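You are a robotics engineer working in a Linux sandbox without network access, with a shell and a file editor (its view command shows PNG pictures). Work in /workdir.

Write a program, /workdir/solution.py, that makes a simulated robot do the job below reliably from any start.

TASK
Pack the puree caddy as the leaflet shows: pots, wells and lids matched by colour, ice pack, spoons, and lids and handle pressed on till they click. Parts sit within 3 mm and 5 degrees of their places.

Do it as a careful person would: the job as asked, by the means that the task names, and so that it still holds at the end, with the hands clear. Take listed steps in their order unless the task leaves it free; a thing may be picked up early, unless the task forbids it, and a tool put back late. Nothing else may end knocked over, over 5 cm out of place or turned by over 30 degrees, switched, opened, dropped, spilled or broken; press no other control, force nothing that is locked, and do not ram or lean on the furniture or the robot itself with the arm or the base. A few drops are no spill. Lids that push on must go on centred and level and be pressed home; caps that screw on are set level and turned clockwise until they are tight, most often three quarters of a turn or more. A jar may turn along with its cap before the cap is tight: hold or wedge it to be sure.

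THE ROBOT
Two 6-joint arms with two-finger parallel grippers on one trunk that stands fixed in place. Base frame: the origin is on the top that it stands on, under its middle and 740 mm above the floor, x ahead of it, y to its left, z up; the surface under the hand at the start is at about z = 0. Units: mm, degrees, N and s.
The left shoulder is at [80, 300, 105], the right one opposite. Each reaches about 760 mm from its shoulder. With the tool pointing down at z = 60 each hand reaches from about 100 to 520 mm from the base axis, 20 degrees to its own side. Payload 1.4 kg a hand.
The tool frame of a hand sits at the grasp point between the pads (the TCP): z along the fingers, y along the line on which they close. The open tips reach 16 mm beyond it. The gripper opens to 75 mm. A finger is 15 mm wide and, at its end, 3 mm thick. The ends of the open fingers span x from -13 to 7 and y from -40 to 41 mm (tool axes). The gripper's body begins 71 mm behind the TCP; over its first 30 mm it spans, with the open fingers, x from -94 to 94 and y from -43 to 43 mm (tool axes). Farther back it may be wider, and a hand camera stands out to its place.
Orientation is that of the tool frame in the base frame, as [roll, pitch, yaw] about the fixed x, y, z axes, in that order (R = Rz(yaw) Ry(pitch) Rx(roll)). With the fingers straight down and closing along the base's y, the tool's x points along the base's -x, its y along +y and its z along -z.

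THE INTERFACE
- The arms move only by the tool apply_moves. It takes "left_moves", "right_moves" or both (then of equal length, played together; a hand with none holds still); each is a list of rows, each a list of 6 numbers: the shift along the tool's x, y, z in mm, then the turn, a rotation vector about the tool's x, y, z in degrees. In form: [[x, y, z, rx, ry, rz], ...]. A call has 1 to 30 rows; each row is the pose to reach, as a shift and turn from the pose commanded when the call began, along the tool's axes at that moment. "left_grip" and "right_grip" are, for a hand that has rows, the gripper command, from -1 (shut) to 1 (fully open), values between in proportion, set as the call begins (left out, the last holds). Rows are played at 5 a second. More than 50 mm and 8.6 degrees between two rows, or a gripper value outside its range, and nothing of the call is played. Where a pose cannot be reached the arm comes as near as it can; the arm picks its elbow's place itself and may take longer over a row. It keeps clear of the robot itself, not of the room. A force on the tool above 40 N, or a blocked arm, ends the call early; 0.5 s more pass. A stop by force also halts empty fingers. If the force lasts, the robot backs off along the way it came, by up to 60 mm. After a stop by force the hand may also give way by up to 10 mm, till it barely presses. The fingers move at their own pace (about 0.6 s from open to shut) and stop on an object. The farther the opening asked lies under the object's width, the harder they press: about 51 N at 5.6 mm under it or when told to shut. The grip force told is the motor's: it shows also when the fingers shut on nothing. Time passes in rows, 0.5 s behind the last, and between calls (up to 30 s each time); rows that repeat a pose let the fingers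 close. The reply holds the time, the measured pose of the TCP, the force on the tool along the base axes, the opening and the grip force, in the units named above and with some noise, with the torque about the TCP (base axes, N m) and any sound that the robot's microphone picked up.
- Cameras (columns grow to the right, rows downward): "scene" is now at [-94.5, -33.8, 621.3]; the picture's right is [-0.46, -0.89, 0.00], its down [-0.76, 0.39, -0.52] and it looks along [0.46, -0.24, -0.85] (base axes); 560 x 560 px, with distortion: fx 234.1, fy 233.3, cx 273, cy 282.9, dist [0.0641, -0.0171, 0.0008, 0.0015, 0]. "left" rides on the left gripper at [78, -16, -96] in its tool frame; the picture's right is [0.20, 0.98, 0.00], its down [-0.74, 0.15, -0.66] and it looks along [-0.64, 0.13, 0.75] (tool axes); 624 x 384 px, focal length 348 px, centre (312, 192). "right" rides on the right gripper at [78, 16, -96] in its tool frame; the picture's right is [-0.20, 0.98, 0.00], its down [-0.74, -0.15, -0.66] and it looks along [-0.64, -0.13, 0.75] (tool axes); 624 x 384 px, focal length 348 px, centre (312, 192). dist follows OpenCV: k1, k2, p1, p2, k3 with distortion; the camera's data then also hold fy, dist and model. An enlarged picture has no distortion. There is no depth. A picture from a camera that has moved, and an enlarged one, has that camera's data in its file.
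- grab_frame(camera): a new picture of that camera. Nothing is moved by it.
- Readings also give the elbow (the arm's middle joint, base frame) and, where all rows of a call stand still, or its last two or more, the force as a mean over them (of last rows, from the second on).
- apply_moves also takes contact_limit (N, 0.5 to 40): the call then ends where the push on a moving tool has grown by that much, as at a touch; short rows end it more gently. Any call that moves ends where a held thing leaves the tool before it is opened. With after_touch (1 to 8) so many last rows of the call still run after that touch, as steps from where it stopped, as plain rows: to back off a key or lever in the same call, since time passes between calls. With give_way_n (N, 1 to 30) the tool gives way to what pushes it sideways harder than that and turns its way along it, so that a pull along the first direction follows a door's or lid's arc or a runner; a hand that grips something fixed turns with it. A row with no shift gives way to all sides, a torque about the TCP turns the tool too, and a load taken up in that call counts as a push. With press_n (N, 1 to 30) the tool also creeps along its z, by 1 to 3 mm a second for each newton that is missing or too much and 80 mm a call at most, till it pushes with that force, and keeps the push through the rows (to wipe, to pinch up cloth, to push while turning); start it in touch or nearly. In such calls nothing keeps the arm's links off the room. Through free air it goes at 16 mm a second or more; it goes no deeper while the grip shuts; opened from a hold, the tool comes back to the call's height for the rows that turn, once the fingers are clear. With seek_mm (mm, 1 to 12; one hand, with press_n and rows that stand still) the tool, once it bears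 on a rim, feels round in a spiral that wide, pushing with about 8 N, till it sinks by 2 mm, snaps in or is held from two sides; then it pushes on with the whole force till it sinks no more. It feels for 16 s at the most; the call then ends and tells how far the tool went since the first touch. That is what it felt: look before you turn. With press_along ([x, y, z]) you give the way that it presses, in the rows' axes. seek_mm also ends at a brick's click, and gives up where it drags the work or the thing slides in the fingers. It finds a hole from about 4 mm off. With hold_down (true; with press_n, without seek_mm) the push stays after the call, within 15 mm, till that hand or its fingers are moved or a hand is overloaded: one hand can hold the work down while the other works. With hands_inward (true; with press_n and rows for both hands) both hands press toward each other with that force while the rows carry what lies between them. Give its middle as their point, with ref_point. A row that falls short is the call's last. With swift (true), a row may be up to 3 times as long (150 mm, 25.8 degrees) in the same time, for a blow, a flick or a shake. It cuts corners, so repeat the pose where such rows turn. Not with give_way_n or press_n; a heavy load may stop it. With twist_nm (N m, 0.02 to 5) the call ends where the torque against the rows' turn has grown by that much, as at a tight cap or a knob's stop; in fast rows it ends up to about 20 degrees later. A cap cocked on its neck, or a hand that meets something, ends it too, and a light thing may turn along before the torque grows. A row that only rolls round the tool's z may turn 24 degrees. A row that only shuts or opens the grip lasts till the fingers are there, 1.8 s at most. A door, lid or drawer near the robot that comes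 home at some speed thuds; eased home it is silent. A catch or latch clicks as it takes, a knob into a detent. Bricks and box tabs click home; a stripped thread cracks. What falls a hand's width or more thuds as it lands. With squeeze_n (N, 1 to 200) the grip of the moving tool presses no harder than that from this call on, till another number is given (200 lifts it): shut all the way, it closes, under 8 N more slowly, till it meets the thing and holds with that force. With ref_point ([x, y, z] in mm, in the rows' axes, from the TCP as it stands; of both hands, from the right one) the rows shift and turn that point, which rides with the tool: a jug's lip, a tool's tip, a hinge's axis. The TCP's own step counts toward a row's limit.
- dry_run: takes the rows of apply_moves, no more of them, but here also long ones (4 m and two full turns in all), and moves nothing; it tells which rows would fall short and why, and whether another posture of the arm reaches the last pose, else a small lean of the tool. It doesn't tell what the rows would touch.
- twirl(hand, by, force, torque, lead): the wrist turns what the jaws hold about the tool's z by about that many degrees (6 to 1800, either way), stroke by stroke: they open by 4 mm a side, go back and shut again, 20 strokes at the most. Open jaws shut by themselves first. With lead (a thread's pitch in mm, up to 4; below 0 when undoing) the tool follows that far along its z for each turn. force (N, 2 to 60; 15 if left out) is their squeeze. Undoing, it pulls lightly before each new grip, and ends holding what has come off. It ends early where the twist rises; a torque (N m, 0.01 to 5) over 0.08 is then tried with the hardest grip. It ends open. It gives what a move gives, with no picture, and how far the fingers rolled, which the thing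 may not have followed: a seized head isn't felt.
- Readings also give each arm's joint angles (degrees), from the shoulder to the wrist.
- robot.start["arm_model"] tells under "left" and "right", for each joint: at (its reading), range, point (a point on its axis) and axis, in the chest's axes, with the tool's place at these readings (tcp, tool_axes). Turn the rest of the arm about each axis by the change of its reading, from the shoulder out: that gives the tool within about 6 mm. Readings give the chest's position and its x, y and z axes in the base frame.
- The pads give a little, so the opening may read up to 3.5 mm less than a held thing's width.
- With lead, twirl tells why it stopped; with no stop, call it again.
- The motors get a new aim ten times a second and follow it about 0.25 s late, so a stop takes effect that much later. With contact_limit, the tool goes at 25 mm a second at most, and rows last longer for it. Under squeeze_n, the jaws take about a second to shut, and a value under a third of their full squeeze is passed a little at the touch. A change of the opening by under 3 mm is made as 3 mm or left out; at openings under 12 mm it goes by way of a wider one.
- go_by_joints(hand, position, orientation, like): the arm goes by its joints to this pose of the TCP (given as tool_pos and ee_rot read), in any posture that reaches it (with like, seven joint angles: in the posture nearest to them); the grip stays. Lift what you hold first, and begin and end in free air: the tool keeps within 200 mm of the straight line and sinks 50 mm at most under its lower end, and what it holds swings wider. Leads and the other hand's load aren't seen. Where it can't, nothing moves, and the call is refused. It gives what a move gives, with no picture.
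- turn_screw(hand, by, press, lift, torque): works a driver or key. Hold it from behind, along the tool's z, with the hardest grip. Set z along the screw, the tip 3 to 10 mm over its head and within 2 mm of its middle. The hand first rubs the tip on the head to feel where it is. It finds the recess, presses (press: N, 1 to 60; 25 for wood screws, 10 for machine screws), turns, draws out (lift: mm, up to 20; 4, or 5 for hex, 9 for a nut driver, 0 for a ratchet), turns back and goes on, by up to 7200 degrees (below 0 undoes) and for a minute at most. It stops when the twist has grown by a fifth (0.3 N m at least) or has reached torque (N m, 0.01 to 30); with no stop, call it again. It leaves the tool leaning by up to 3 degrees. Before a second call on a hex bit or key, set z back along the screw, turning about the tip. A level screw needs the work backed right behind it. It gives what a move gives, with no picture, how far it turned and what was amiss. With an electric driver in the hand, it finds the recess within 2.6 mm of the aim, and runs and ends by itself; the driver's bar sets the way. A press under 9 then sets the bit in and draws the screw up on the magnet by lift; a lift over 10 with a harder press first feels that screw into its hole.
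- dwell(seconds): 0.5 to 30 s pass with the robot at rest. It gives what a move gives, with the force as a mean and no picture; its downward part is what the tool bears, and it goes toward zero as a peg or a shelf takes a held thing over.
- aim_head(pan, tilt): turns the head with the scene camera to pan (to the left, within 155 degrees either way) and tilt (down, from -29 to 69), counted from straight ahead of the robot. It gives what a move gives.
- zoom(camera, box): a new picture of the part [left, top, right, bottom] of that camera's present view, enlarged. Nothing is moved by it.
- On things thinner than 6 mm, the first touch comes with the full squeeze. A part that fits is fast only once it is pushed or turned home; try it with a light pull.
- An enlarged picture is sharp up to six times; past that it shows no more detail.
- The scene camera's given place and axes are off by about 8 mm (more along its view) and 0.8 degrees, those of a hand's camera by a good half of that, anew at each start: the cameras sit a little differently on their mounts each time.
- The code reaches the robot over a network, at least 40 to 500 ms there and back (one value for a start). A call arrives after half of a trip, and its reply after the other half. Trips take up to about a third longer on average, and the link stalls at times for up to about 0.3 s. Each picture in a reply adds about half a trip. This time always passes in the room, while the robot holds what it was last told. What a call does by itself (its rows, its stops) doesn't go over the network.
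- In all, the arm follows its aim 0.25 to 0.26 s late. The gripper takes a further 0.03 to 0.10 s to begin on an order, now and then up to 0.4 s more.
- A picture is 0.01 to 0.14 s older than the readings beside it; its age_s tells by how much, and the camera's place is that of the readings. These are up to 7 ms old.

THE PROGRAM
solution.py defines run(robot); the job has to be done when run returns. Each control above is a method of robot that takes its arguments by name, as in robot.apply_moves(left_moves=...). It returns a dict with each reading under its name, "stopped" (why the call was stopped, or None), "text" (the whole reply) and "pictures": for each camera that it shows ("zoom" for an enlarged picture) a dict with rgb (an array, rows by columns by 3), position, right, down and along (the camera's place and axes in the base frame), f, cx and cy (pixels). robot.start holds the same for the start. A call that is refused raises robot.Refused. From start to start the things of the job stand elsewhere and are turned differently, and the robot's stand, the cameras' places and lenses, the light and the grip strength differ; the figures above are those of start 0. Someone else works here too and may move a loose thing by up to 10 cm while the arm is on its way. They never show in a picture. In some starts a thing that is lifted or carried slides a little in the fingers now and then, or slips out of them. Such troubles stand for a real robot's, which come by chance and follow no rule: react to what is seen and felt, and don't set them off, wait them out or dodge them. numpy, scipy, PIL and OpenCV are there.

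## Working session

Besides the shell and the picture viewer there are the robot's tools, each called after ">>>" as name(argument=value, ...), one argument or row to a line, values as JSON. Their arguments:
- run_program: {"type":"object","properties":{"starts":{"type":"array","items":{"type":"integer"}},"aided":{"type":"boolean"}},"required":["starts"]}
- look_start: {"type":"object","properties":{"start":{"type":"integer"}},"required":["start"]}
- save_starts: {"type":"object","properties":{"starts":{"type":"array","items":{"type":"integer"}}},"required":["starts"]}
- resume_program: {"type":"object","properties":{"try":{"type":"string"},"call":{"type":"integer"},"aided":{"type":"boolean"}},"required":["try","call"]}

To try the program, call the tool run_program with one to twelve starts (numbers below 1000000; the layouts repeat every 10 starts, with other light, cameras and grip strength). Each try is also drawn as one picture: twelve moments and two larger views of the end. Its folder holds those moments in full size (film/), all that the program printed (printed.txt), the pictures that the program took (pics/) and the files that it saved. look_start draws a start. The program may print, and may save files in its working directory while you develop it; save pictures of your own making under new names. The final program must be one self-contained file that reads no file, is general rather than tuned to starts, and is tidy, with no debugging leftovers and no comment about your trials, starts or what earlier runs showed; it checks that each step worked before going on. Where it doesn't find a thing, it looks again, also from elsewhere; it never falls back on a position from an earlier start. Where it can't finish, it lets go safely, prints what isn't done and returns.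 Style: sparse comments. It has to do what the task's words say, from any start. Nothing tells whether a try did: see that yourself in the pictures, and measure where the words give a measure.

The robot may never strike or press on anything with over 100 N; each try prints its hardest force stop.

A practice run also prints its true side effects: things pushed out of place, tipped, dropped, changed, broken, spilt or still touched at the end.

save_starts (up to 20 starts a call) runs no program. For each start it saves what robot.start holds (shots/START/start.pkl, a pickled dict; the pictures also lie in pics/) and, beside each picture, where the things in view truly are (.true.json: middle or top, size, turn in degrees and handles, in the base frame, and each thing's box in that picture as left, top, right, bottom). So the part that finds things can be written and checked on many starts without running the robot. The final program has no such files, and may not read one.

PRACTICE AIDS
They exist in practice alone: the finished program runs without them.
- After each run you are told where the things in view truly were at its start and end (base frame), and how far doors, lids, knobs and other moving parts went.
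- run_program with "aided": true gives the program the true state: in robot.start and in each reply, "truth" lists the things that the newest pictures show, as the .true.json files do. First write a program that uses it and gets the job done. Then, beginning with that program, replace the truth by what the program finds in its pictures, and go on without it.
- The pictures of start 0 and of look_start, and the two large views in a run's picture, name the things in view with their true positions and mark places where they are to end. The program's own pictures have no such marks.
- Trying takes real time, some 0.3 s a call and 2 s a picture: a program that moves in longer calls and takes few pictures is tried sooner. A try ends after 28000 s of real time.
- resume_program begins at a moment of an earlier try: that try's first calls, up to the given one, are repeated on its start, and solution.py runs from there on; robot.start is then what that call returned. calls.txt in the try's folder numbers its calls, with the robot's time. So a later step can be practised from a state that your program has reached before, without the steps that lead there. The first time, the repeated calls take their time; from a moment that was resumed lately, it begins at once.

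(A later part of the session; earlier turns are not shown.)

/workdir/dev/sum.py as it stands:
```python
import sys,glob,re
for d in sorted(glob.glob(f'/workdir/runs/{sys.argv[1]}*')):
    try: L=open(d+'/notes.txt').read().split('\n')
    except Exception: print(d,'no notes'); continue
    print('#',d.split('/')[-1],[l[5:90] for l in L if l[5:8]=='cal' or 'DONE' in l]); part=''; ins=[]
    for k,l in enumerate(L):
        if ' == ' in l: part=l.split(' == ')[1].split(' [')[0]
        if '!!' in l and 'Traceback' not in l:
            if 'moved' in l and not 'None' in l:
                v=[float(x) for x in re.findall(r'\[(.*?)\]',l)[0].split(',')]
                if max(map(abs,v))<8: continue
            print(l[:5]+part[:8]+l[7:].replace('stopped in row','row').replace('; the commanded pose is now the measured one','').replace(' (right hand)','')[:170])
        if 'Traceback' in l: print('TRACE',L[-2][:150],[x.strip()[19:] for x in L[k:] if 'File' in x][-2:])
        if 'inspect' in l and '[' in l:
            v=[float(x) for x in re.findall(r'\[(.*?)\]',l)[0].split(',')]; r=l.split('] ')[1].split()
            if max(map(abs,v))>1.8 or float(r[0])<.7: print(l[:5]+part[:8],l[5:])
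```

```bash
cd /workdir && ls && wc -l src/*.py && cat dev/final.sh && python3 dev/sum.py 052 | grep -v measure_held | cut -c1-200 | head -150
```

```text
__pycache__
dev
pics
runs
shots
solution.py
src
src_before_ice
start0
  167 src/a_geometry.py
  209 src/b_arm.py
  224 src/c_vision.py
   70 src/d_caddy.py
  255 src/e_parts.py
  262 src/f_sight.py
  145 src/g_plan.py
  419 src/h_job.py
   11 src/i_run.py
 1762 total
#!/bin/bash
cd /workdir; python3 - <<'P'
import glob
open('solution.py','w').write('\n\n\n'.join(open(f).read().strip('\n') for f in sorted(glob.glob('src/[a-y]_*.py')))+'\n')
P
python3 -m py_compile solution.py
# 052_start0 ['cal [279.,-243.2,30.] -91.52 16 [-0.7,4.1]', 'DONE']
 115 carrot p DROP [328.5,-117.8,108.6,-0.5,0.2,24.7]
 118 carrot p Trying again: dropped for the test.
 159 carrot p spot [295.,-100.,60.,99.] [308.,-195.,60.,39.]
 181 carrot p fallen 4 [317.6,-101.9,31.3,67.5,89.3]
 200 carrot p fallen 4 [317.7,-102.2,30.9,69.1,88.4]
 200 carrot p righting [318.1,-88.,42.6,0.,5.,88.4] [278.2,-155.2,33.5] 8.00 [278.1,-155.2,74.4,0.,-56.1,0.]
 251 carrot p SHORT steer [] [280.8,-153.2,69.4,1.4,-56.8,-1.3]
 257 carrot p lower False [2.,1.4,-4.5,0.5,-0.8,-0.2] [-1.7,-0.9,8.]
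 373 pea pot DROP [288.2,-185.,108.1,0.6,24.3,112.4]
 375 pea pot Trying again: dropped for the test.
 418 pea pot spot [255.,-144.,59.,92.] [290.,-404.,59.,43.] [261.,-219.,30.,51.]
 439 pea pot fallen 4 [258.4,-145.1,55.,90.2,158.2]
 458 pea pot fallen 4 [258.5,-145.3,55.4,90.2,157.9]
 458 pea pot righting [241.4,-138.4,61.2,-0.,35.,157.9] [314.6,66.7,13.9] 0.00 [317.5,61.7,55.3,0.,-55.2,120.]
 635 plum pot STOP row 7: the held thing left the tool [300.,-66.8,104.] [0.,0.5,1.7] 14.30
 640 plum pot Trying again: the plum pot slipped out of the fingers.
 755 banana p DROP [227.4,-227.8,110.5,0.,0.2,33.8]
 757 banana p Trying again: dropped for the test.
 807 banana p spot [222.,-272.,60.,49.] [279.,-479.,60.,4.] [287.,-403.,60.,47.]
 827 banana p fallen 4 [229.2,-277.4,47.,113.4,-95.7]
 846 banana p fallen 4 [229.3,-276.7,47.2,113.2,-96.3]
 846 banana p righting [228.7,-282.4,48.6,-0.,-45.,83.7] [305.8,69.9,24.1] 24.00 [313.3,67.2,50.8,-0.,44.2,160.]
 846 banana p Trying again: there is no free way for the hand.
 885 banana p SHORT move [' row 3 (row 3: joint 4 at its end (1 is at the shoulder); short by 8.0 mm and 1.0 degrees)'] [220.9,-300.4,168.7,-1.5,-1.,67.5]
 902 banana p fallen 4 [228.8,-276.6,49.1,122.7,-99.1]
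 902 banana p righting [229.2,-273.6,57.7,-0.,-20.,80.9] [246.1,-14.1,38.4] 90.00 [238.1,-27.8,44.,0.,12.7,60.]
 995 banana p fallen 4 [234.8,-36.6,40.3,90.3,-121.5]
 995 banana p righting [222.5,-56.8,41.6,0.,-45.,58.5] [314.6,66.7,13.9] 0.00 [313.2,67.2,60.6,0.,45.3,160.]
# 052_start1 ['cal [285.8,-240.,30.] -94.97 16 [3.4,-1.5]', 'DONE']
  82 carrot p DROP [334.8,-93.3,107.2,-0.8,-38.6,0.1]
  85 carrot p Trying again: dropped for the test.
 110 carrot p spot [371.,-101.,29.,85.] [317.,-194.,60.,40.]
 127 carrot p fallen 4 [368.8,-101.6,31.9,39.1,-84.6]
 144 carrot p fallen 4 [368.9,-101.6,33.1,38.9,-87.8]
 144 carrot p righting [369.6,-118.4,49.,-0.,-40.,92.2] [340.,55.3,13.] 0.00 [342.9,54.2,59.,-0.,-1.1,160.]
 224 carrot p STOP row 13: the held thing left the tool [334.5,-207.5,97.6] [0.2,-0.1,-0.1] 26.50
 226 carrot p Trying again: the carrot pot slipped out of the fingers.
 235 carrot p spot [350.,-211.,30.,99.] [318.,-194.,60.,41.]
 251 carrot p fallen 4 [339.4,-206.8,44.3,53.,-95.1]
 267 carrot p fallen 4 [339.,-207.3,44.1,53.,-95.5]
 267 carrot p righting [337.8,-219.6,60.4,0.,10.,-95.5] [340.,55.3,13.] 0.00 [334.4,55.3,55.6,0.,-43.,0.]
 396 pea pot DROP [287.7,-137.1,109.8,-0.1,-49.4,74.7]
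 398 pea pot Trying again: dropped for the test.
 465 pea pot   inspect [-0.2,-0.1,-0.8,0.,-0.1,-4.8] 0.99 150.00
 467 pea pot   inspect [-0.2,-0.4,-1.1,0.1,-0.1,-3.8] 1.00 226.00
 491 plum pot DROP [267.1,-151.7,110.2,0.3,-24.4,-34.2]
 493 plum pot Trying again: dropped for the test.
 576 banana p DROP [240.3,-123.9,107.3,0.4,-38.6,59.]
 578 banana p Trying again: dropped for the test.
 607 banana p spot [272.,-100.,31.,21.] [54.,-226.,31.,42.] [290.,-481.,60.,6.]
 624 banana p fallen 4 [268.8,-99.9,36.5,17.4,-82.]
 640 banana p fallen 4 [268.4,-100.2,37.4,17.8,-86.2]
 640 banana p righting [268.9,-107.8,60.,-0.,10.,93.8] [340.,55.3,13.] 0.00 [340.3,55.2,59.9,-0.,27.8,160.]
 701 banana p body [229.3,-278.3,52.,0.,0.,15.]
# 052_start5 ['cal [326.,-247.9,30.] -93.02 16 [-0.5,5.2]', 'DONE']
  20  cal [330.3,-249.2,30.] -92.84 0 [3.1,2.9]
 114 carrot p DROP [352.7,-88.1,108.8,-0.3,0.,11.1]
 116 carrot p Trying again: dropped for the test.
 156 carrot p spot [340.,-102.,30.,40.] [354.,-200.,60.,38.]
 178 carrot p fallen 4 [336.3,-101.2,33.7,49.2,-115.2]
 197 carrot p fallen 4 [336.7,-101.8,34.7,48.2,-116.5]
 197 carrot p righting [329.2,-116.9,51.5,-0.,-5.,63.5] [330.6,-160.1,30.] 0.00 [330.4,-161.3,76.7,0.,43.2,-100.]
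 361 pea pot DROP [261.8,-85.,107.4,0.6,-38.7,70.6]
 364 pea pot Trying again: dropped for the test.
 477 plum pot DROP [296.1,-127.8,107.1,0.6,-38.7,67.1]
 479 plum pot Trying again: dropped for the test.
 518 plum pot spot [341.,-105.,30.,85.] [497.,-53.,30.,90.] [469.,47.,60.,92.]
 539 plum pot fallen 4 [339.7,-104.3,32.1,55.7,-33.]
 558 plum pot fallen 4 [339.5,-104.5,34.1,53.7,-34.6]
 558 plum pot righting [348.9,-111.1,49.8,0.,0.,-34.6] [321.3,65.4,13.2] 0.00 [315.9,63.5,54.7,-0.,-53.7,20.]
 604 plum pot SHORT steer [] [317.6,65.2,55.9,0.,-54.6,20.]
 608 plum pot SHORT grip [" row 1 (row 1: the arm can't take that pose from this posture; short by 0.0 mm and 3.0 degrees)"] [318.8,65.,57.,-0.,-55.,19.6]
 611 plum pot SHORT move [] [265.2,44.7,70.7,0.4,-55.1,19.9]
 724 banana p DROP [256.4,-153.,107.1,-0.5,-48.9,-35.8]
 726 banana p Trying again: dropped for the test.
 770 banana p spot [214.,-114.,30.,90.] [408.,-55.,60.,47.] [256.,-274.,60.,40.]
 791 banana p fallen 4 [216.8,-114.9,24.4,90.4,33.4]
 810 banana p fallen 4 [216.8,-115.6,25.9,90.3,33.7]
 810 banana p body [204.7,-123.7,27.9,0.,-40.,33.7]
 810 banana p body [204.9,-123.6,28.4,0.,-35.,33.7]
 810 banana p righting [218.6,-114.4,45.9,0.3,0.,123.7] [338.9,80.2,38.2] 90.00 [319.8,64.2,58.2,0.,-0.,-50.]
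 876 banana p fallen 4 [320.8,66.6,38.2,90.,-139.3]
 876 banana p righting [302.8,51.1,39.6,-0.,-45.,40.7] [332.5,-155.1,29.6] 0.00 [331.7,-153.9,76.2,-0.,45.,120.]
 928 banana p SHORT lower [] [335.1,-158.,78.5,0.5,48.6,121.8]
 931 banana p SHORT grip [] [333.2,-155.,72.1,-0.,46.4,120.8]
# 052_start7 ['cal [302.,-226.4,30.] -96.26 16 [-3.7,-9.4]', 'DONE']
 113 carrot p SHORT move [' row 15 (row 15: joint 4 at its end (1 is at the shoulder); short by 6.0 mm and 6.0 degrees)'] [286.9,-77.7,128.4,-4.4,6.8,71.6]
 119 carrot p DROP [347.2,-71.6,108.4,-0.5,-38.9,-22.6]
 121 carrot p Trying again: dropped for the test.
 164 carrot p spot [358.,-90.,60.,85.] [391.,-99.,29.,47.] [333.,-183.,60.,40.]
 187 carrot p fallen 4 [380.4,-92.7,35.8,36.3,-89.2]
 207 carrot p fallen 4 [380.,-92.4,37.9,37.7,-88.5]
 207 carrot p righting [380.4,-109.,53.6,-0.,-45.,91.5] [311.6,-139.,30.] 0.00 [310.9,-135.4,75.6,-0.,-7.3,-80.]
 359 pea pot DROP [334.4,-246.2,111.6,-0.3,0.2,20.6]
 361 pea pot Trying again: dropped for the test.
 468 plum pot DROP [291.1,-118.9,108.9,0.,0.1,86.5]
 470 plum pot Trying again: dropped for the test.
 568 banana p moved banana pot [55.7,-12.7,-0.5,13.]
 575 banana p moved banana pot [-0.4,-0.3,0.,-11.]
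 600 banana p DROP [293.3,-42.2,107.8,-0.2,-24.3,-34.1]
 602 banana p Trying again: dropped for the test.
# 052_start8 ['cal [306.5,-238.3,30.] -94.66 16 [6.8,-6.8]', 'DONE']
  91 carrot p STOP row 6: the held thing left the tool [349.7,3.4,129.5] [2.9,2.3,1.6] 9.60
  94 carrot p Trying again: the carrot pot slipped out of the fingers.
  97 carrot p SHORT move [' row 2 (row 2: joint 4 at its end (1 is at the shoulder); short by 8.0 mm and 0.0 degrees)'] [355.8,-91.3,121.8,0.1,-0.4,56.]
 187 pea pot DROP [276.5,-72.2,108.5,-0.2,0.1,12.2]
 188 pea pot Trying again: dropped for the test.
 214 pea pot spot [278.,-90.,30.,43.] [313.,-404.,60.,43.] [237.,-259.,30.,47.]
 231 pea pot fallen 4 [276.8,-90.5,32.,43.4,-91.8]
 248 pea pot fallen 4 [276.5,-90.3,33.,41.8,-94.3]
 248 pea pot righting [275.2,-107.6,48.8,-0.,-35.,85.7] [256.4,-24.,13.2] 0.00 [256.8,-26.3,59.5,0.,6.8,100.]
 285 pea pot SHORT steer [] [257.,-32.8,67.2,-0.4,8.2,99.6]
 289 pea pot lower False [-0.4,-10.,5.2,-2.1,-0.2,-0.] [0.6,2.,22.7]
 292 pea pot SHORT grip [] [260.5,-10.,54.3,-1.4,2.7,99.7]
 350 pea pot lower False [-0.1,-0.5,18.2,-0.4,-0.3,0.2] [3.3,4.5,15.]
 397 plum pot DROP [297.7,-111.3,108.4,-0.5,-23.7,-8.9]
 399 plum pot Trying again: dropped for the test.
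 425 plum pot spot [388.,-77.,30.,84.] [478.,-342.,60.,48.]
 442 plum pot fallen 4 [380.1,-76.9,39.5,87.1,79.8]
 459 plum pot fallen 4 [380.3,-76.9,39.5,85.5,80.6]
 459 plum pot righting [380.3,-76.5,59.5,4.6,-20.,-10.2] [373.4,62.9,38.5] 90.00 [348.4,62.9,58.5,0.,-20.,90.]
 521 plum pot fallen 4 [351.4,65.6,39.9,86.,-179.]
 521 plum pot righting [328.3,65.2,44.,-0.,-30.,1.] [297.8,-329.,33.5] 8.00 [299.8,-325.5,79.7,0.,48.,-120.]
 652 banana p DROP [259.2,-85.8,109.,-0.,-0.3,89.6]
 654 banana p Trying again: dropped for the test.
 684 banana p spot [257.,-89.,30.,35.] [65.,-255.,30.,47.] [236.,-263.,60.,39.]
 701 banana p fallen 4 [256.8,-88.4,31.,34.9,-95.3]
 717 banana p fallen 4 [257.1,-88.6,32.2,33.8,-96.1]
 717 banana p righting [255.5,-103.,50.9,-0.,-20.,83.9] [350.4,62.9,13.5] 0.00 [352.1,62.3,60.,-0.,13.8,160.]
# 052_start9 ['cal [272.4,-230.,30.] -87.74 16 [-12.7,6.9]', 'DONE']
  85 carrot p moved pea pot [27.3,14.9,-0.2,0.]
 116 carrot p DROP [319.7,-172.,108.4,0.8,-24.3,84.9]
 118 carrot p Trying again: dropped for the test.
 165 carrot p spot [392.,-102.,60.,18.] [428.,-107.,30.,43.] [299.,-178.,60.,41.]
 187 carrot p fallen 4 [420.,-106.3,26.6,177.5,77.7]
 206 carrot p fallen 4 [419.8,-106.8,27.1,177.7,58.]
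 206 carrot p Trying again: there is no room to stand the carrot pot up.
 217 carrot p SHORT move [' row 2 (row 2: joint 4 at its end (1 is at the shoulder); short by 8.0 mm and 0.0 degrees)'] [420.2,-132.1,138.1,-0.6,-0.2,87.9]
 234 carrot p fallen 4 [420.2,-106.7,26.7,178.2,56.3]
 234 carrot p Trying again: there is no room to stand the carrot pot up.
 245 carrot p SHORT move [' row 2 (row 2: joint 4 at its end (1 is at the shoulder); short by 9.0 mm and 0.0 degrees)'] [419.2,-132.4,138.1,-0.5,-0.5,87.9]
 263 carrot p fallen 4 [420.2,-106.8,26.3,177.7,42.]
 263 carrot p Trying again: there is no room to stand the carrot pot up.
 273 carrot p SHORT move [' row 2 (row 2: joint 4 at its end (1 is at the shoulder); short by 8.0 mm and 0.0 degrees)'] [419.,-131.9,135.5,-0.2,-0.3,87.9]
 290 carrot p fallen 4 [420.,-106.7,26.9,177.8,28.7]
 290 carrot p Trying again: there is no room to stand the carrot pot up.
 301 carrot p SHORT move [' row 2 (row 2: joint 4 at its end (1 is at the shoulder); short by 8.0 mm and 0.0 degrees)'] [419.9,-131.3,137.5,-0.4,-0.4,88.]
 318 carrot p fallen 4 [419.9,-107.2,26.8,178.7,49.5]
 318 carrot p Trying again: there is no room to stand the carrot pot up.
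```

```bash
cd /workdir && python3 dev/sum.py 052 | grep -v measure_held | cut -c1-200 | tail -n +150; cat src/a_geometry.py src/b_arm.py
```

```text
 318 carrot p Trying again: there is no room to stand the carrot pot up.
 329 carrot p SHORT move [' row 2 (row 2: joint 4 at its end (1 is at the shoulder); short by 9.0 mm and 1.0 degrees)'] [419.8,-131.7,137.6,-0.5,-0.4,88.]
 346 carrot p fallen 4 [420.7,-106.5,25.8,179.,-89.6]
 346 carrot p righting [420.8,-107.5,37.8,0.,40.,-89.6] [304.7,77.8,36.8] 90.00 [315.1,74.1,37.9,0.,-49.,-20.]
 422 carrot p fallen 4 [327.8,71.7,37.8,90.1,-19.]
 422 carrot p righting [348.4,64.6,42.2,0.,-10.,161.] [260.1,-138.9,40.2] 24.00 [273.4,-143.7,82.9,-0.,56.1,160.]
 476 carrot p SHORT ease_off [] [274.7,-143.5,80.7,-0.4,57.2,159.6]
 478 carrot p SHORT grip [] [271.5,-142.5,71.8,0.,54.1,159.6]
 604 pea pot DROP [282.6,-78.5,111.8,0.4,-24.2,131.8]
 607 pea pot Trying again: dropped for the test.
 728 plum pot DROP [246.4,-145.5,108.8,-0.2,-49.1,-1.2]
 730 plum pot Trying again: dropped for the test.
 771 plum pot spot [242.,-147.,60.,88.] [494.,-53.,60.,88.] [464.,-402.,30.,88.]
 792 plum pot fallen 4 [245.5,-148.2,54.3,90.1,-179.2]
 811 plum pot fallen 4 [245.6,-148.5,53.6,89.6,-179.7]
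 811 plum pot righting [221.8,-148.7,54.6,-0.,-50.,0.3] [243.6,-133.4,29.] 0.00 [243.5,-134.2,75.8,-0.,39.6,-100.]
 949 plum pot   inspect [-0.2,-0.4,-0.6,-0.4,0.5,3.1] 0.75 120.00
 988 banana p DROP [221.8,-268.6,109.,-0.7,-48.7,-37.2]
 990 banana p Trying again: dropped for the test.
 994 banana p SHORT move [' row 4 (row 4: joint 4 at its end (1 is at the shoulder); short by 8.0 mm and 0.0 degrees)'] [198.,-247.4,130.4,-0.7,-49.6,-37.1]
1042 banana p spot [211.,-265.,60.,50.] [258.,-346.,30.,49.] [273.,-405.,60.,45.]
1061 banana p fallen 4 [220.6,-272.,43.4,55.8,162.9]
1078 banana p fallen 4 [220.3,-272.4,44.5,54.6,161.2]
1078 banana p righting [204.,-266.8,60.2,-0.,5.,-18.8] [240.5,68.8,15.1] 8.00 [238.7,72.,61.2,0.,51.6,-60.]
1131 banana p SHORT steer [] [237.2,72.3,58.4,0.3,52.9,-59.6]
1139 banana p SHORT move [] [262.6,38.7,83.8,0.2,47.,-61.9]
1210 banana p   inspect [-1.3,0.2,-0.3,-0.1,0.5,2.] 0.94 168.00
"""Packs the puree caddy with the right arm: pots, lids, ice pack, spoons, handle.

The arm and both cameras are first calibrated on the caddy's coloured rings. Each part is then
measured by fitting its outline to pictures: where it stands, in the fingers, and in its place.
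Lengths are in mm and angles in degrees; poses are 4x4 matrices in a frame level with the table.
"""
import contextlib
import itertools

import cv2
import numpy as np
from numpy.linalg import inv, norm
from scipy.ndimage import gaussian_filter1d
from scipy.optimize import least_squares, nnls
from scipy.spatial import ConvexHull
from scipy.spatial.transform import Rotation

UP = np.array([0.0, 0.0, 1.0])
FINGERS_DOWN = np.diag([-1.0, 1.0, -1.0])


class Trouble(Exception):
    """A step did not work."""


# ---------------------------------------------------------------- geometry

def rot(vector):
    return cv2.Rodrigues(np.radians(np.asarray(vector, float)))[0]


def rotvec(R):
    return Rotation.from_matrix(R).as_rotvec(degrees=True)


def pose(p=(0, 0, 0), R=np.eye(3)):
    T = np.eye(4)
    T[:3, :3], T[:3, 3] = R, p
    return T


def upright(p, yaw=0.0):
    return pose(p, rot(UP * yaw))


def tipped(p, tilt, toward):
    """Leaning by tilt, with its z toward a bearing."""
    return upright(p, toward) @ pose(R=rot([0, tilt, 0]))


def swing(a, b):
    """The least turn that takes one direction to another."""
    return pose(R=Rotation.from_quat([*np.cross(a, b), norm(a) * norm(b) + a @ b]).as_matrix())


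def apply(T, points):
    return np.asarray(points, float) @ T[:3, :3].T + T[:3, 3]


def nudge(T, x):
    """T shifted by x[:3] and turned about its own origin by x[3:], both in the outer axes."""
    return pose(T[:3, 3] + x[:3], rot(x[3:]) @ T[:3, :3])


def gap(A, B):
    """The nudge that takes A to B."""
    return np.r_[B[:3, 3] - A[:3, 3], rotvec(B[:3, :3] @ A[:3, :3].T)]


def raised(T, height):
    return pose(UP * height) @ T


def bearing(vector):
    return np.degrees(np.arctan2(vector[1], vector[0]))


def yaw_of(T):
    return bearing(T[:, 0])


def tilt_of(T):
    return np.degrees(np.arccos(np.clip(T[2, 2], -1, 1)))


def wrap(angle, period=360.0):
    return (angle + period / 2) % period - period / 2


def hand_pose(p, yaw, lean=0.0):
    """Fingers down, the camera looking along yaw, the tips leaning that way too."""
    return from_hand_angles(np.r_[p, 0, -lean, yaw])


def hand_angles(T):
    """A hand pose as position, swing and yaw; straight lines in these never pass the wrist's stop."""
    R = T[:3, :3] @ FINGERS_DOWN
    z, w = Rotation.from_matrix(R).as_quat()[2:]
    yaw = wrap(2 * np.degrees(np.arctan2(z, w)))
    return np.r_[T[:3, 3], rotvec(rot(-UP * yaw) @ R)[:2], yaw]


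def from_hand_angles(x):
    return pose(x[:3], rot(UP * x[5]) @ rot([x[3], x[4], 0]) @ FINGERS_DOWN)


def circle(radius, z=0.0, count=48):
    a = np.linspace(0, 2 * np.pi, count, endpoint=False)
    return np.c_[radius * np.cos(a), radius * np.sin(a), np.full(count, z)]


def turned(*profile, count=48):
    """Vertices of a body of revolution, from (radius, z) pairs."""
    return np.vstack([circle(r, z, count) for r, z in profile])


def block(x, y, z, rounding=0.0):
    """Vertices of a box over three (low, high) ranges."""
    corners = np.array(list(itertools.product(*[(a + rounding, b - rounding) for a, b in (x, y, z)])), float)
    if not rounding:
        return corners
    ball = turned(*[(np.cos(a), np.sin(a)) for a in np.radians(np.arange(-90, 91, 30))], count=12)
    return (corners[:, None] + rounding * ball).reshape(-1, 3)


def rod(a, b, radius):
    """Vertices of a cylinder between two points of the x-z plane."""
    a, b = np.array([a[0], 0, a[1]]), np.array([b[0], 0, b[1]])
    ring = circle(radius, count=24) @ rot([0, np.degrees(np.arctan2(*(b - a)[::2])), 0]).T
    return np.vstack([a + ring, b + ring])


class Solid:
    """A convex body."""

    def __init__(self, vertices):
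        hull = ConvexHull(vertices)
        self.vertices = vertices[hull.vertices]
        self.faces = np.unique(hull.equations.round(4), axis=0)
        self.middle = np.r_[(vertices.min(0) + vertices.max(0)) / 2, 1]
        self.radius = norm(vertices - self.middle[:3], axis=1).max()

    def hides(self, points, eye, grow):
        """Which of the points the body hides from the eye."""
        start = points @ self.faces[:, :3].T + self.faces[:, 3] - grow
        rate = (eye - points) @ self.faces[:, :3].T
        cross = -start / np.where(abs(rate) < 1e-9, 1e-9, rate)
        enter = np.where(rate <= -1e-9, cross, 0).max(1).clip(0)
        leave = np.where(rate > -1e-9, cross, 1).min(1)
        return enter < leave


def clearance(these, those, enough=20.0):
    """The least distance between two lists of placed solids."""
    these, those = ([apply(T, solid.vertices) for solid, T in group] for group in (these, those))
    boxes = np.array([[b.min(0), b.max(0)] for b in those])
    for a in these:
        apart = norm(np.maximum(boxes[:, 0] - a.max(0), a.min(0) - boxes[:, 1]).clip(0), axis=1)
        for i in np.argsort(apart):
            if apart[i] >= enough:
                break
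            first = np.arange(len(a) + len(those[i])) < len(a)
            weights = np.vstack([np.vstack([a - a[0], a[0] - those[i]]).T, 2e3 * first, 2e3 * ~first])
            enough = min(enough, nnls(weights, np.array([0, 0, 0, 2e3, 2e3]), maxiter=5000)[1])
    return enough


# ---------------------------------------------------------------- the arm

# Sections through a finger: z, the range in x, and its thickness.
FINGER = [(16, -12, 6, 3), (-2, -32, 6, 9), (-20, -60, 7, 15), (-46, -92, 7, 23), (-70, -94, 7, 25)]
FINGERS = [Solid(np.vstack([block((a, b), (0, side * thick), (z, z)) for z, a, b, thick in FINGER[i:i + 3]]))
           for side in (1, -1) for i in (0, 2)]
PALM = Solid(block((-94, 7), (-45, 45), (-150, -58)))
CAMERA = Solid(block((68, 102), (-1, 33), (-121, -87)))
BOOM = Solid(np.vstack([block((x, x), (y - 7, y + 7), (-118, -102)) for x, y in ((-20, -2), (85, 16))]))


def hand_solids(T, width):
    sides = [T @ pose([0, side * width / 2, 0]) for side in (1, 1, -1, -1)]
    return list(zip(FINGERS, sides)) + [(PALM, T), (CAMERA, T)]


class Kinematics:
    """The right arm's joints, and how far the true hand lies from where it is read."""

    # Base height and tilt, offsets of joints 2-6, their sag per N m, the camera's mount.
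    PRIOR = np.array([0, 0.2, -1.1] + [0] * 5 + [0.06, 0.03, 0.5, 0.7, 0.3] + [0] * 6, float)
    SPREAD = np.array([8, 0.5, 0.6, 1, 1, 2, 2, 2.5] + [0.05, 0.08, 0.25, 0.3, 0.3] + [4] * 3 + [0.6] * 3)
    WEIGHTS = 9.81e-3 * np.array([1.3, 1.0, 0.4, 0.4, 0.7])

    def __init__(self, start):
        model = start["arm_model"]["right"]
        chest = pose(start["chest position"], np.array(start["chest axes"]).T)
        self.used = [i for i, axis in enumerate(model["axis"]) if any(axis)]
        axes = np.array(model["axis"])[self.used] @ chest[:3, :3].T
        self.axes = axes / norm(axes, axis=1, keepdims=True)
        self.points = apply(chest, np.array(model["point"])[self.used])
        self.at = np.array(model["at"])[self.used]
        self.low, self.high = np.array(model["range"])[self.used].T
        self.home = chest @ pose(model["tcp"], Rotation.from_matrix(np.array(model["tool_axes"]).T).as_matrix())
        self.base = self.points[0]
        self.values = self.PRIOR.copy()

    def chain(self, q):
        T, axes, points = np.eye(4), [], []
        for axis, point, angle in zip(self.axes, self.points, q - self.at):
            axes.append(T[:3, :3] @ axis)
            points.append(apply(T, point))
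            R = rot(axis * angle)
            T = T @ pose(point - R @ point, R)
        return T @ self.home, np.array(axes), np.array(points)

    def jacobian(self, q):
        T, axes, points = self.chain(q)
        return T, np.vstack([np.radians(np.cross(axes, T[:3, 3] - points)).T, axes.T])

    def error(self, q, values=None):
        """The transform from a read pose to the true one."""
        v = self.values if values is None else values
        T, axes, p = self.chain(q)
        masses = np.array([(p[1] + p[2]) / 2, (p[2] + p[3]) / 2, p[4], p[5], apply(T, [0, 0, -90])])
        torque = np.array([np.cross(self.WEIGHTS[i:] @ (masses[i:] - p[i + 1]), -UP) @ axes[i + 1] for i in range(5)])
        bent = self.chain(q + np.r_[0, v[3:8] + v[8:13] * torque])[0]
        pivot = pose(self.base + [220, 60, 0])
        return pivot @ pose(UP * v[0], rot([v[1], v[2], 0])) @ inv(pivot) @ bent @ inv(T)

    def mount(self, values=None):
        v = self.values if values is None else values
        return pose(v[13:16], rot(v[16:19]))

    def fit(self, records, target):
        """Fits the errors, and the place of a level target, to its poses as the hand camera saw them."""
        noise = np.array([0.35, 0.35, 0.35, 0.12, 0.12, 0.12])

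        def placed(x):
            return upright([x[0], x[1], target[2, 3]], x[2])

        def misses(x):
            return np.array([gap(placed(x), self.error(q, x[3:]) @ given @ self.mount(x[3:]) @ seen)
                             for q, given, seen in records])

        start = np.r_[target[:2, 3], yaw_of(target), self.values]
        x = least_squares(lambda x: np.r_[(misses(x) / noise).ravel(), (x[3:] - self.PRIOR) / self.SPREAD,
                                          (x[:3] - start[:3]) / [8, 8, 1.5]], start, method="lm", max_nfev=150).x
        self.values = x[3:]
        return placed(x)

    def solve(self, T):
        """Joint readings that put the true hand at T, or None; joint limits are not applied."""
        towards = bearing(T[:3, 3] - self.base)
        q = np.array([towards, 10, 100, 65, 90, wrap(towards - yaw_of(T) - 180)])
        target = T
        for _ in range(30):
            now, J = self.jacobian(q)
            miss = gap(now, target)
            if norm(miss) < 0.02:
                if target is not T:
                    return q
                target = inv(self.error(q)) @ T
                continue
            step = np.linalg.solve(J.T @ J + 1e-3 * np.eye(6), J.T @ miss)
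            q = q + step * min(1, 25 / abs(step).max())
        return None

    def margin(self, T, joints=6):
        """Degrees left to the nearest limit of the first so many joints, with the hand at T."""
        q = self.solve(T)
        if q is None:
            return -90.0
        return min(np.minimum(q - self.low, self.high - q)[:joints].min(), q[2] - 28)


class Arm:
    """Moves the right hand to true poses."""

    def __init__(self, robot):
        self.robot = robot
        self.kin = Kinematics(robot.start)
        self.snaps = 0
        self.take(robot.start)
        self.command, self.command_known, self.short = self.read, True, False

    def take(self, reply):
        self.reply = reply
        self.snaps += "heard: snap" in reply.get("text", "")
        R = Rotation.from_euler("xyz", reply["right_ee_rot"], degrees=True).as_matrix()
        self.read = pose(reply["right_tool_pos"], R)
        self.q = np.array(reply["right_joint angles"])[self.kin.used]
        self.width = reply["right_width"]
        self.force = np.array(reply.get("right_mean force", reply["right_wrist_force"]))

    @property
    def pose(self):
        return self.kin.error(self.q) @ self.read

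    def as_read(self, T):
        q = self.kin.solve(T)
        return inv(self.kin.error(self.q if q is None else q)) @ T

    def rows(self, commands):
        steps = [inv(self.command) @ C for C in commands]
        return [[float(x) for x in np.r_[S[:3, 3], rotvec(S[:3, :3])]] for S in steps]

    def meets_body(self, T):
        """Whether the robot's own body keeps the hand from a pose, or from pressing down there."""
        out = (T[:3, 3] - self.kin.base) * [1, 1, 0]
        if norm(out) > 230:
            return False
        way = [self.as_read(pose(out / norm(out) * x + UP * z) @ T) for x, z in ((60, 90), (-10, -16))]
        return "body" in self.robot.dry_run(right_moves=self.rows(way))["text"]

    def play(self, commands, width=None, **options):
        """Plays commanded poses; returns why it was stopped, or None. A row that falls short ends it too."""
        if width is not None:
            options["right_grip"] = float(np.clip(width / 37.5 - 1, -1, 1))
        for i in range(0, len(commands), 30):
            self.take(self.robot.apply_moves(right_moves=self.rows(commands[i:i + 30]), **options))
            self.command = commands[i:i + 30][-1]
            astray = norm(gap(self.read, self.command)[:3]) > 9 + norm(self.force) / 2.5
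            self.short = "out of reach" in self.reply["text"] or astray and not self.reply["stopped"]
            if self.reply["stopped"] or self.short:
                self.command, self.command_known = self.read, not self.short
                return self.reply["stopped"]
        return None

    def reset_command(self):
        """Commands the present pose outright, as rows that fell short leave the commanded one unknown."""
        if not self.command_known:
            here, reply = self.read, self.reply
            with contextlib.suppress(self.robot.Refused):
                self.take(self.robot.go_by_joints(hand="right", position=reply["right_tool_pos"],
                                                  orientation=reply["right_ee_rot"], like=reply["right_joint angles"]))
                self.command, self.command_known = here, True

    def move(self, *targets, speed=150, **options):
        """Straight lines through the targets, easing in and out."""
        knots = np.array([hand_angles(T) for T in [self.command] + [self.as_read(T) for T in targets]])
        legs = np.diff(knots, axis=0)
        rows = np.maximum(norm(legs[:, :3], axis=1) / (speed / 5), norm(legs[:, 3:], axis=1) / 6.5) + 1e-3
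        ends = np.r_[0, np.cumsum(rows)]
        pace = np.ones(int(np.ceil(ends[-1])) + (ends[-1] > 0.5))
        pace[[0, -1]] = 0.5
        commands = [from_hand_angles([np.interp(s, ends, column) for column in knots.T])
                    for s in np.cumsum(pace) / pace.sum() * ends[-1]]
        return self.play(commands + commands[-1:], **options)

    def steer(self, T, point, rise=None, **options):
        """One step that works the trailing joints toward T, judged at a point that rides with the hand."""
        ride = pose(point)
        miss = gap(self.pose @ ride, T @ ride)
        miss[:3] *= 0.7 * min(1, 6 / (norm(miss[:3 if rise is None else 2]) + 1e-9))
        miss[3:] *= 0.5 * min(1, 4 / (norm(miss[3:]) + 1e-9))
        if rise is not None:
            miss[2] = rise
        return self.play([nudge(self.command @ ride, miss) @ inv(ride)] * 2, **options)

    def settle(self, T, point=(0, 0, 0), tolerance=0.6, tries=10):
        """Steers till the hand is at T; returns how far off it is left."""
        for left in range(tries, -1, -1):
            miss = gap(self.pose @ pose(point), T @ pose(point))
            there = norm(miss[:3] * [1, 1, 0.6]) < tolerance and norm(miss[3:]) < tolerance + 0.3
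            if there or not left or self.steer(T, point):
                return norm(miss[:3])

    def grip(self, width, **options):
        self.play([self.command] * 5, width=width, **options)

    def solids(self):
        """The hand and the links, roughly."""
        joints = self.kin.chain(self.q)[2]
        ball = block((-45, 45), (-45, 45), (-45, 45), 40)
        links = [(Solid(np.vstack([ball + a, ball + b])), np.eye(4)) for a, b in zip(joints, joints[1:])]
        return hand_solids(self.pose, self.width) + [(BOOM, self.pose)] + links
```

```bash
cd /workdir && cat src/g_plan.py src/i_run.py
```

```text
# ---------------------------------------------------------------- grasps and routes

BACK = pose([10, 0, -55])  # where the hand stands off from a hold


class Planner:
    def __init__(self, arm, sight):
        self.arm, self.kin, self.sight = arm, arm.kin, sight

    def moving(self, T, width):
        solids = hand_solids(T, width)
        return solids if self.sight.carried is None else solids + self.sight.carried.solids(T @ self.sight.held)

    def strain(self, T, width, around, slack=0):
        """How awkward a hand pose is: near other things, or near a joint's limit that it may pass by slack."""
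        room = clearance(hand_solids(T, width), around, 12)
        margin = self.kin.margin(T) if room > 2.5 and abs(hand_angles(T)[5]) < 170 else -90
        return np.inf if margin < 1 - slack else ((12 - room) / 3) ** 2 + (max(0, 9 - margin) / 3) ** 2

    def has_way_in(self, T, width, around):
        return clearance(hand_solids(self.eased(T @ BACK), width), around, 3) > 2

    def choose_grasp(self, part):
        """The easiest hold (yaw and lean) both for where the part stands and for its seat, and its twist there."""
        around = self.sight.solids(part) + FURNITURE
        places = [(part.pose, part.sunk + 20), (self.sight.caddy @ part.seat, part.depth + 12)]
        costs = {}

        def hand(place, turn, lean):
            return part.grasp(places[place][0], yaw_of(places[place][0]) + turn, lean)

        def cost(*hold):
            if hold not in costs:
                T = hand(*hold)
                costs[hold] = self.strain(T, part.width + 14, around)
                costs[hold] += (wrap(hand_angles(T)[5] - bearing(T[:3, 3] - self.kin.base)) / 70) ** 2
                if costs[hold] < np.inf:
                    costs[hold] += self.strain(raised(T, places[hold[0]][1]), part.width, around, min(part.may_tip, 8))
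            return costs[hold]

        turns = range(0, 360, 10 if part.round else 180)
        while True:
            least, best = np.inf, None
            for lean, turn, (twist, extra) in itertools.product(part.leans, turns, part.twists):
                holds = [(0, turn, lean), (1, (turn + twist) % 360, lean)]
                total = (lean / 16) ** 2 + extra + part.reluctance(yaw_of(part.pose) + turn, lean)
                for hold in holds:
                    total += cost(*hold) if total < least else 0
                if total < least:
                    least, best = total, (holds, (yaw_of(part.pose) + turn, lean), twist)
            if best is None:
                return None, None
            barred = {hold: np.inf for hold in best[0] if self.arm.meets_body(hand(*hold))}
            if not self.has_way_in(hand(*best[0][0]), min(75, part.width + 30), around):
                barred[best[0][0]] = np.inf
            if not barred:
                return best[1:]
            costs.update(barred)

    def choose_righting(self, part, spots):
        """The easiest hold on a fallen part, and the pose on one of the spots to let go of it in."""
        around = self.sight.solids(part) + FURNITURE

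        def cost(T, floor, held):
            if T[2, 2] > -0.4 or clearance(hand_solids(T, 0)[4:], level(BOARDS) + part.solids(held), 5) < 4:
                return np.inf
            strain = self.strain(T, part.width + 14, around + level(floor))
            return strain if strain == np.inf else strain + self.strain(raised(T, 30), part.width, around, 6)

        def askew(T):
            return 0 if part.round or tilt_of(T) > 45 else (wrap(yaw_of(T) - yaw_of(self.sight.caddy)) / 45) ** 2

        for holds, rests in part.rightings(spots, self.kin.base):
            least, best = np.inf, None
            rests = [(extra + askew(T), T) for extra, T in rests
                     if clearance(part.solids(raised(T, 10)), around, 9) > 8]
            holds = [(extra + cost(hand, min(BOARDS, part.ground), part.pose), hand) for extra, hand in holds]
            for first, hand in sorted(holds, key=lambda item: item[0]):
                if first + 4 >= least or not self.has_way_in(hand, 75, around) or self.arm.meets_body(hand):
                    continue
                for extra, T in rests:
                    there = T @ inv(part.pose) @ hand
                    total = first + extra + ((hand_angles(there) - hand_angles(hand))[5] / 90) ** 2
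                    total += cost(there, part.floor(T) - 2, T) if total + 4 < least else np.inf
                    if total < least and not self.arm.meets_body(there):
                        least, best = total, (hand, T)
            if best is not None:
                return best
        raise Trouble(f"there is no room to stand the {part.name} up")

    def eased(self, T, point=(0, 0, 0)):
        """T with the fingers tipped outward, about a point of the hand, just enough to be within reach."""
        axis = np.cross(T[:3, 3] - self.kin.base, UP)
        limit = 40 if self.sight.carried is None else self.sight.carried.may_tip
        eased, angle, margin = T, 0, self.kin.margin(T, 4)
        while angle < limit and margin < 2.5:
            angle = min(angle + min(3 - margin, 8), limit)
            further = nudge(T @ pose(point), np.r_[0, 0, 0, angle * axis / norm(axis)]) @ inv(pose(point))
            before, margin = margin, self.kin.margin(further, 4)
            if margin < before:
                break
            eased = further
        return eased

    def travel(self, target):
        """Goes to a hand pose by the shortest route that keeps clear of everything; returns what stopped it."""
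        arm = self.arm
        arm.reset_command()
        around = self.sight.solids(self.sight.carried) + FURNITURE + level(BOARDS if self.sight.carried else 0)
        start = arm.pose
        if norm(gap(start, target)) < 8:
            return arm.move(target)

        def room(T):
            return clearance(self.moving(T, arm.width), around, 18)

        def via(T, height, radius):
            out = (T[:3, 3] - self.kin.base) * [1, 1, 0]
            return pose(UP * max(0, height - T[2, 3]) - out * max(0, 1 - radius / norm(out))) @ T

        def shortfall(T):
            free, (begin, end) = room(T), (norm(T[:3, 3] - E[:3, 3]) for E in (start, target))
            if free < 0.5 and (rooms[0] > 0.5 or begin > 40) or (margin := self.kin.margin(T)) < -5:
                return np.inf
            return min(18, rooms[0] - 1 + 0.3 * begin, rooms[1] - 1 + 0.3 * end) - free - 3 * min(0, margin + 1)

        routes = [[start, via(start, height, radius), via(target, height, radius), target]
                  for height in (0, 90, 110, 130, 150, 170, 190, 215, 240) for radius in (600, 400, 360, 320, 270)]
        routes = {round(sum(norm(gap(a, b)[:3]) for a, b in zip(r, r[1:])), 3): r for r in routes}
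        rooms, least, best = (room(start), room(target)), np.inf, None
        for _, route in sorted(routes.items()):
            knots, short, way = [hand_angles(T) for T in route], 0, []
            for x in np.vstack([np.linspace(a, b, 2 + int(norm(b - a) / 15))[1:] for a, b in zip(knots, knots[1:])]):
                way.append(self.eased(from_hand_angles(x)))
                short = max(short, shortfall(way[-1]))
                if short >= least:
                    break
            else:
                least, best = short - 1, way
                if short < 1:
                    break
        if best is None:
            raise Trouble("there is no free way for the hand")
        return arm.move(*best) or (norm(gap(arm.pose, best[-1])) > 18 and "the hand fell short of its goal")



def run(robot):
    job = Job(robot)
    for stage in (job.work, job.stand_clear):
        try:
            stage()
        except Exception as trouble:  # whatever went wrong, the hand is still to be emptied
            print(f"Stopped: {trouble}.")
    left = [part.name for part in job.sight.parts if not part.packed] if job.sight.parts else ["everything"]
    print(f"Not packed: {', '.join(left)}." if left else "The caddy is packed.")
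```

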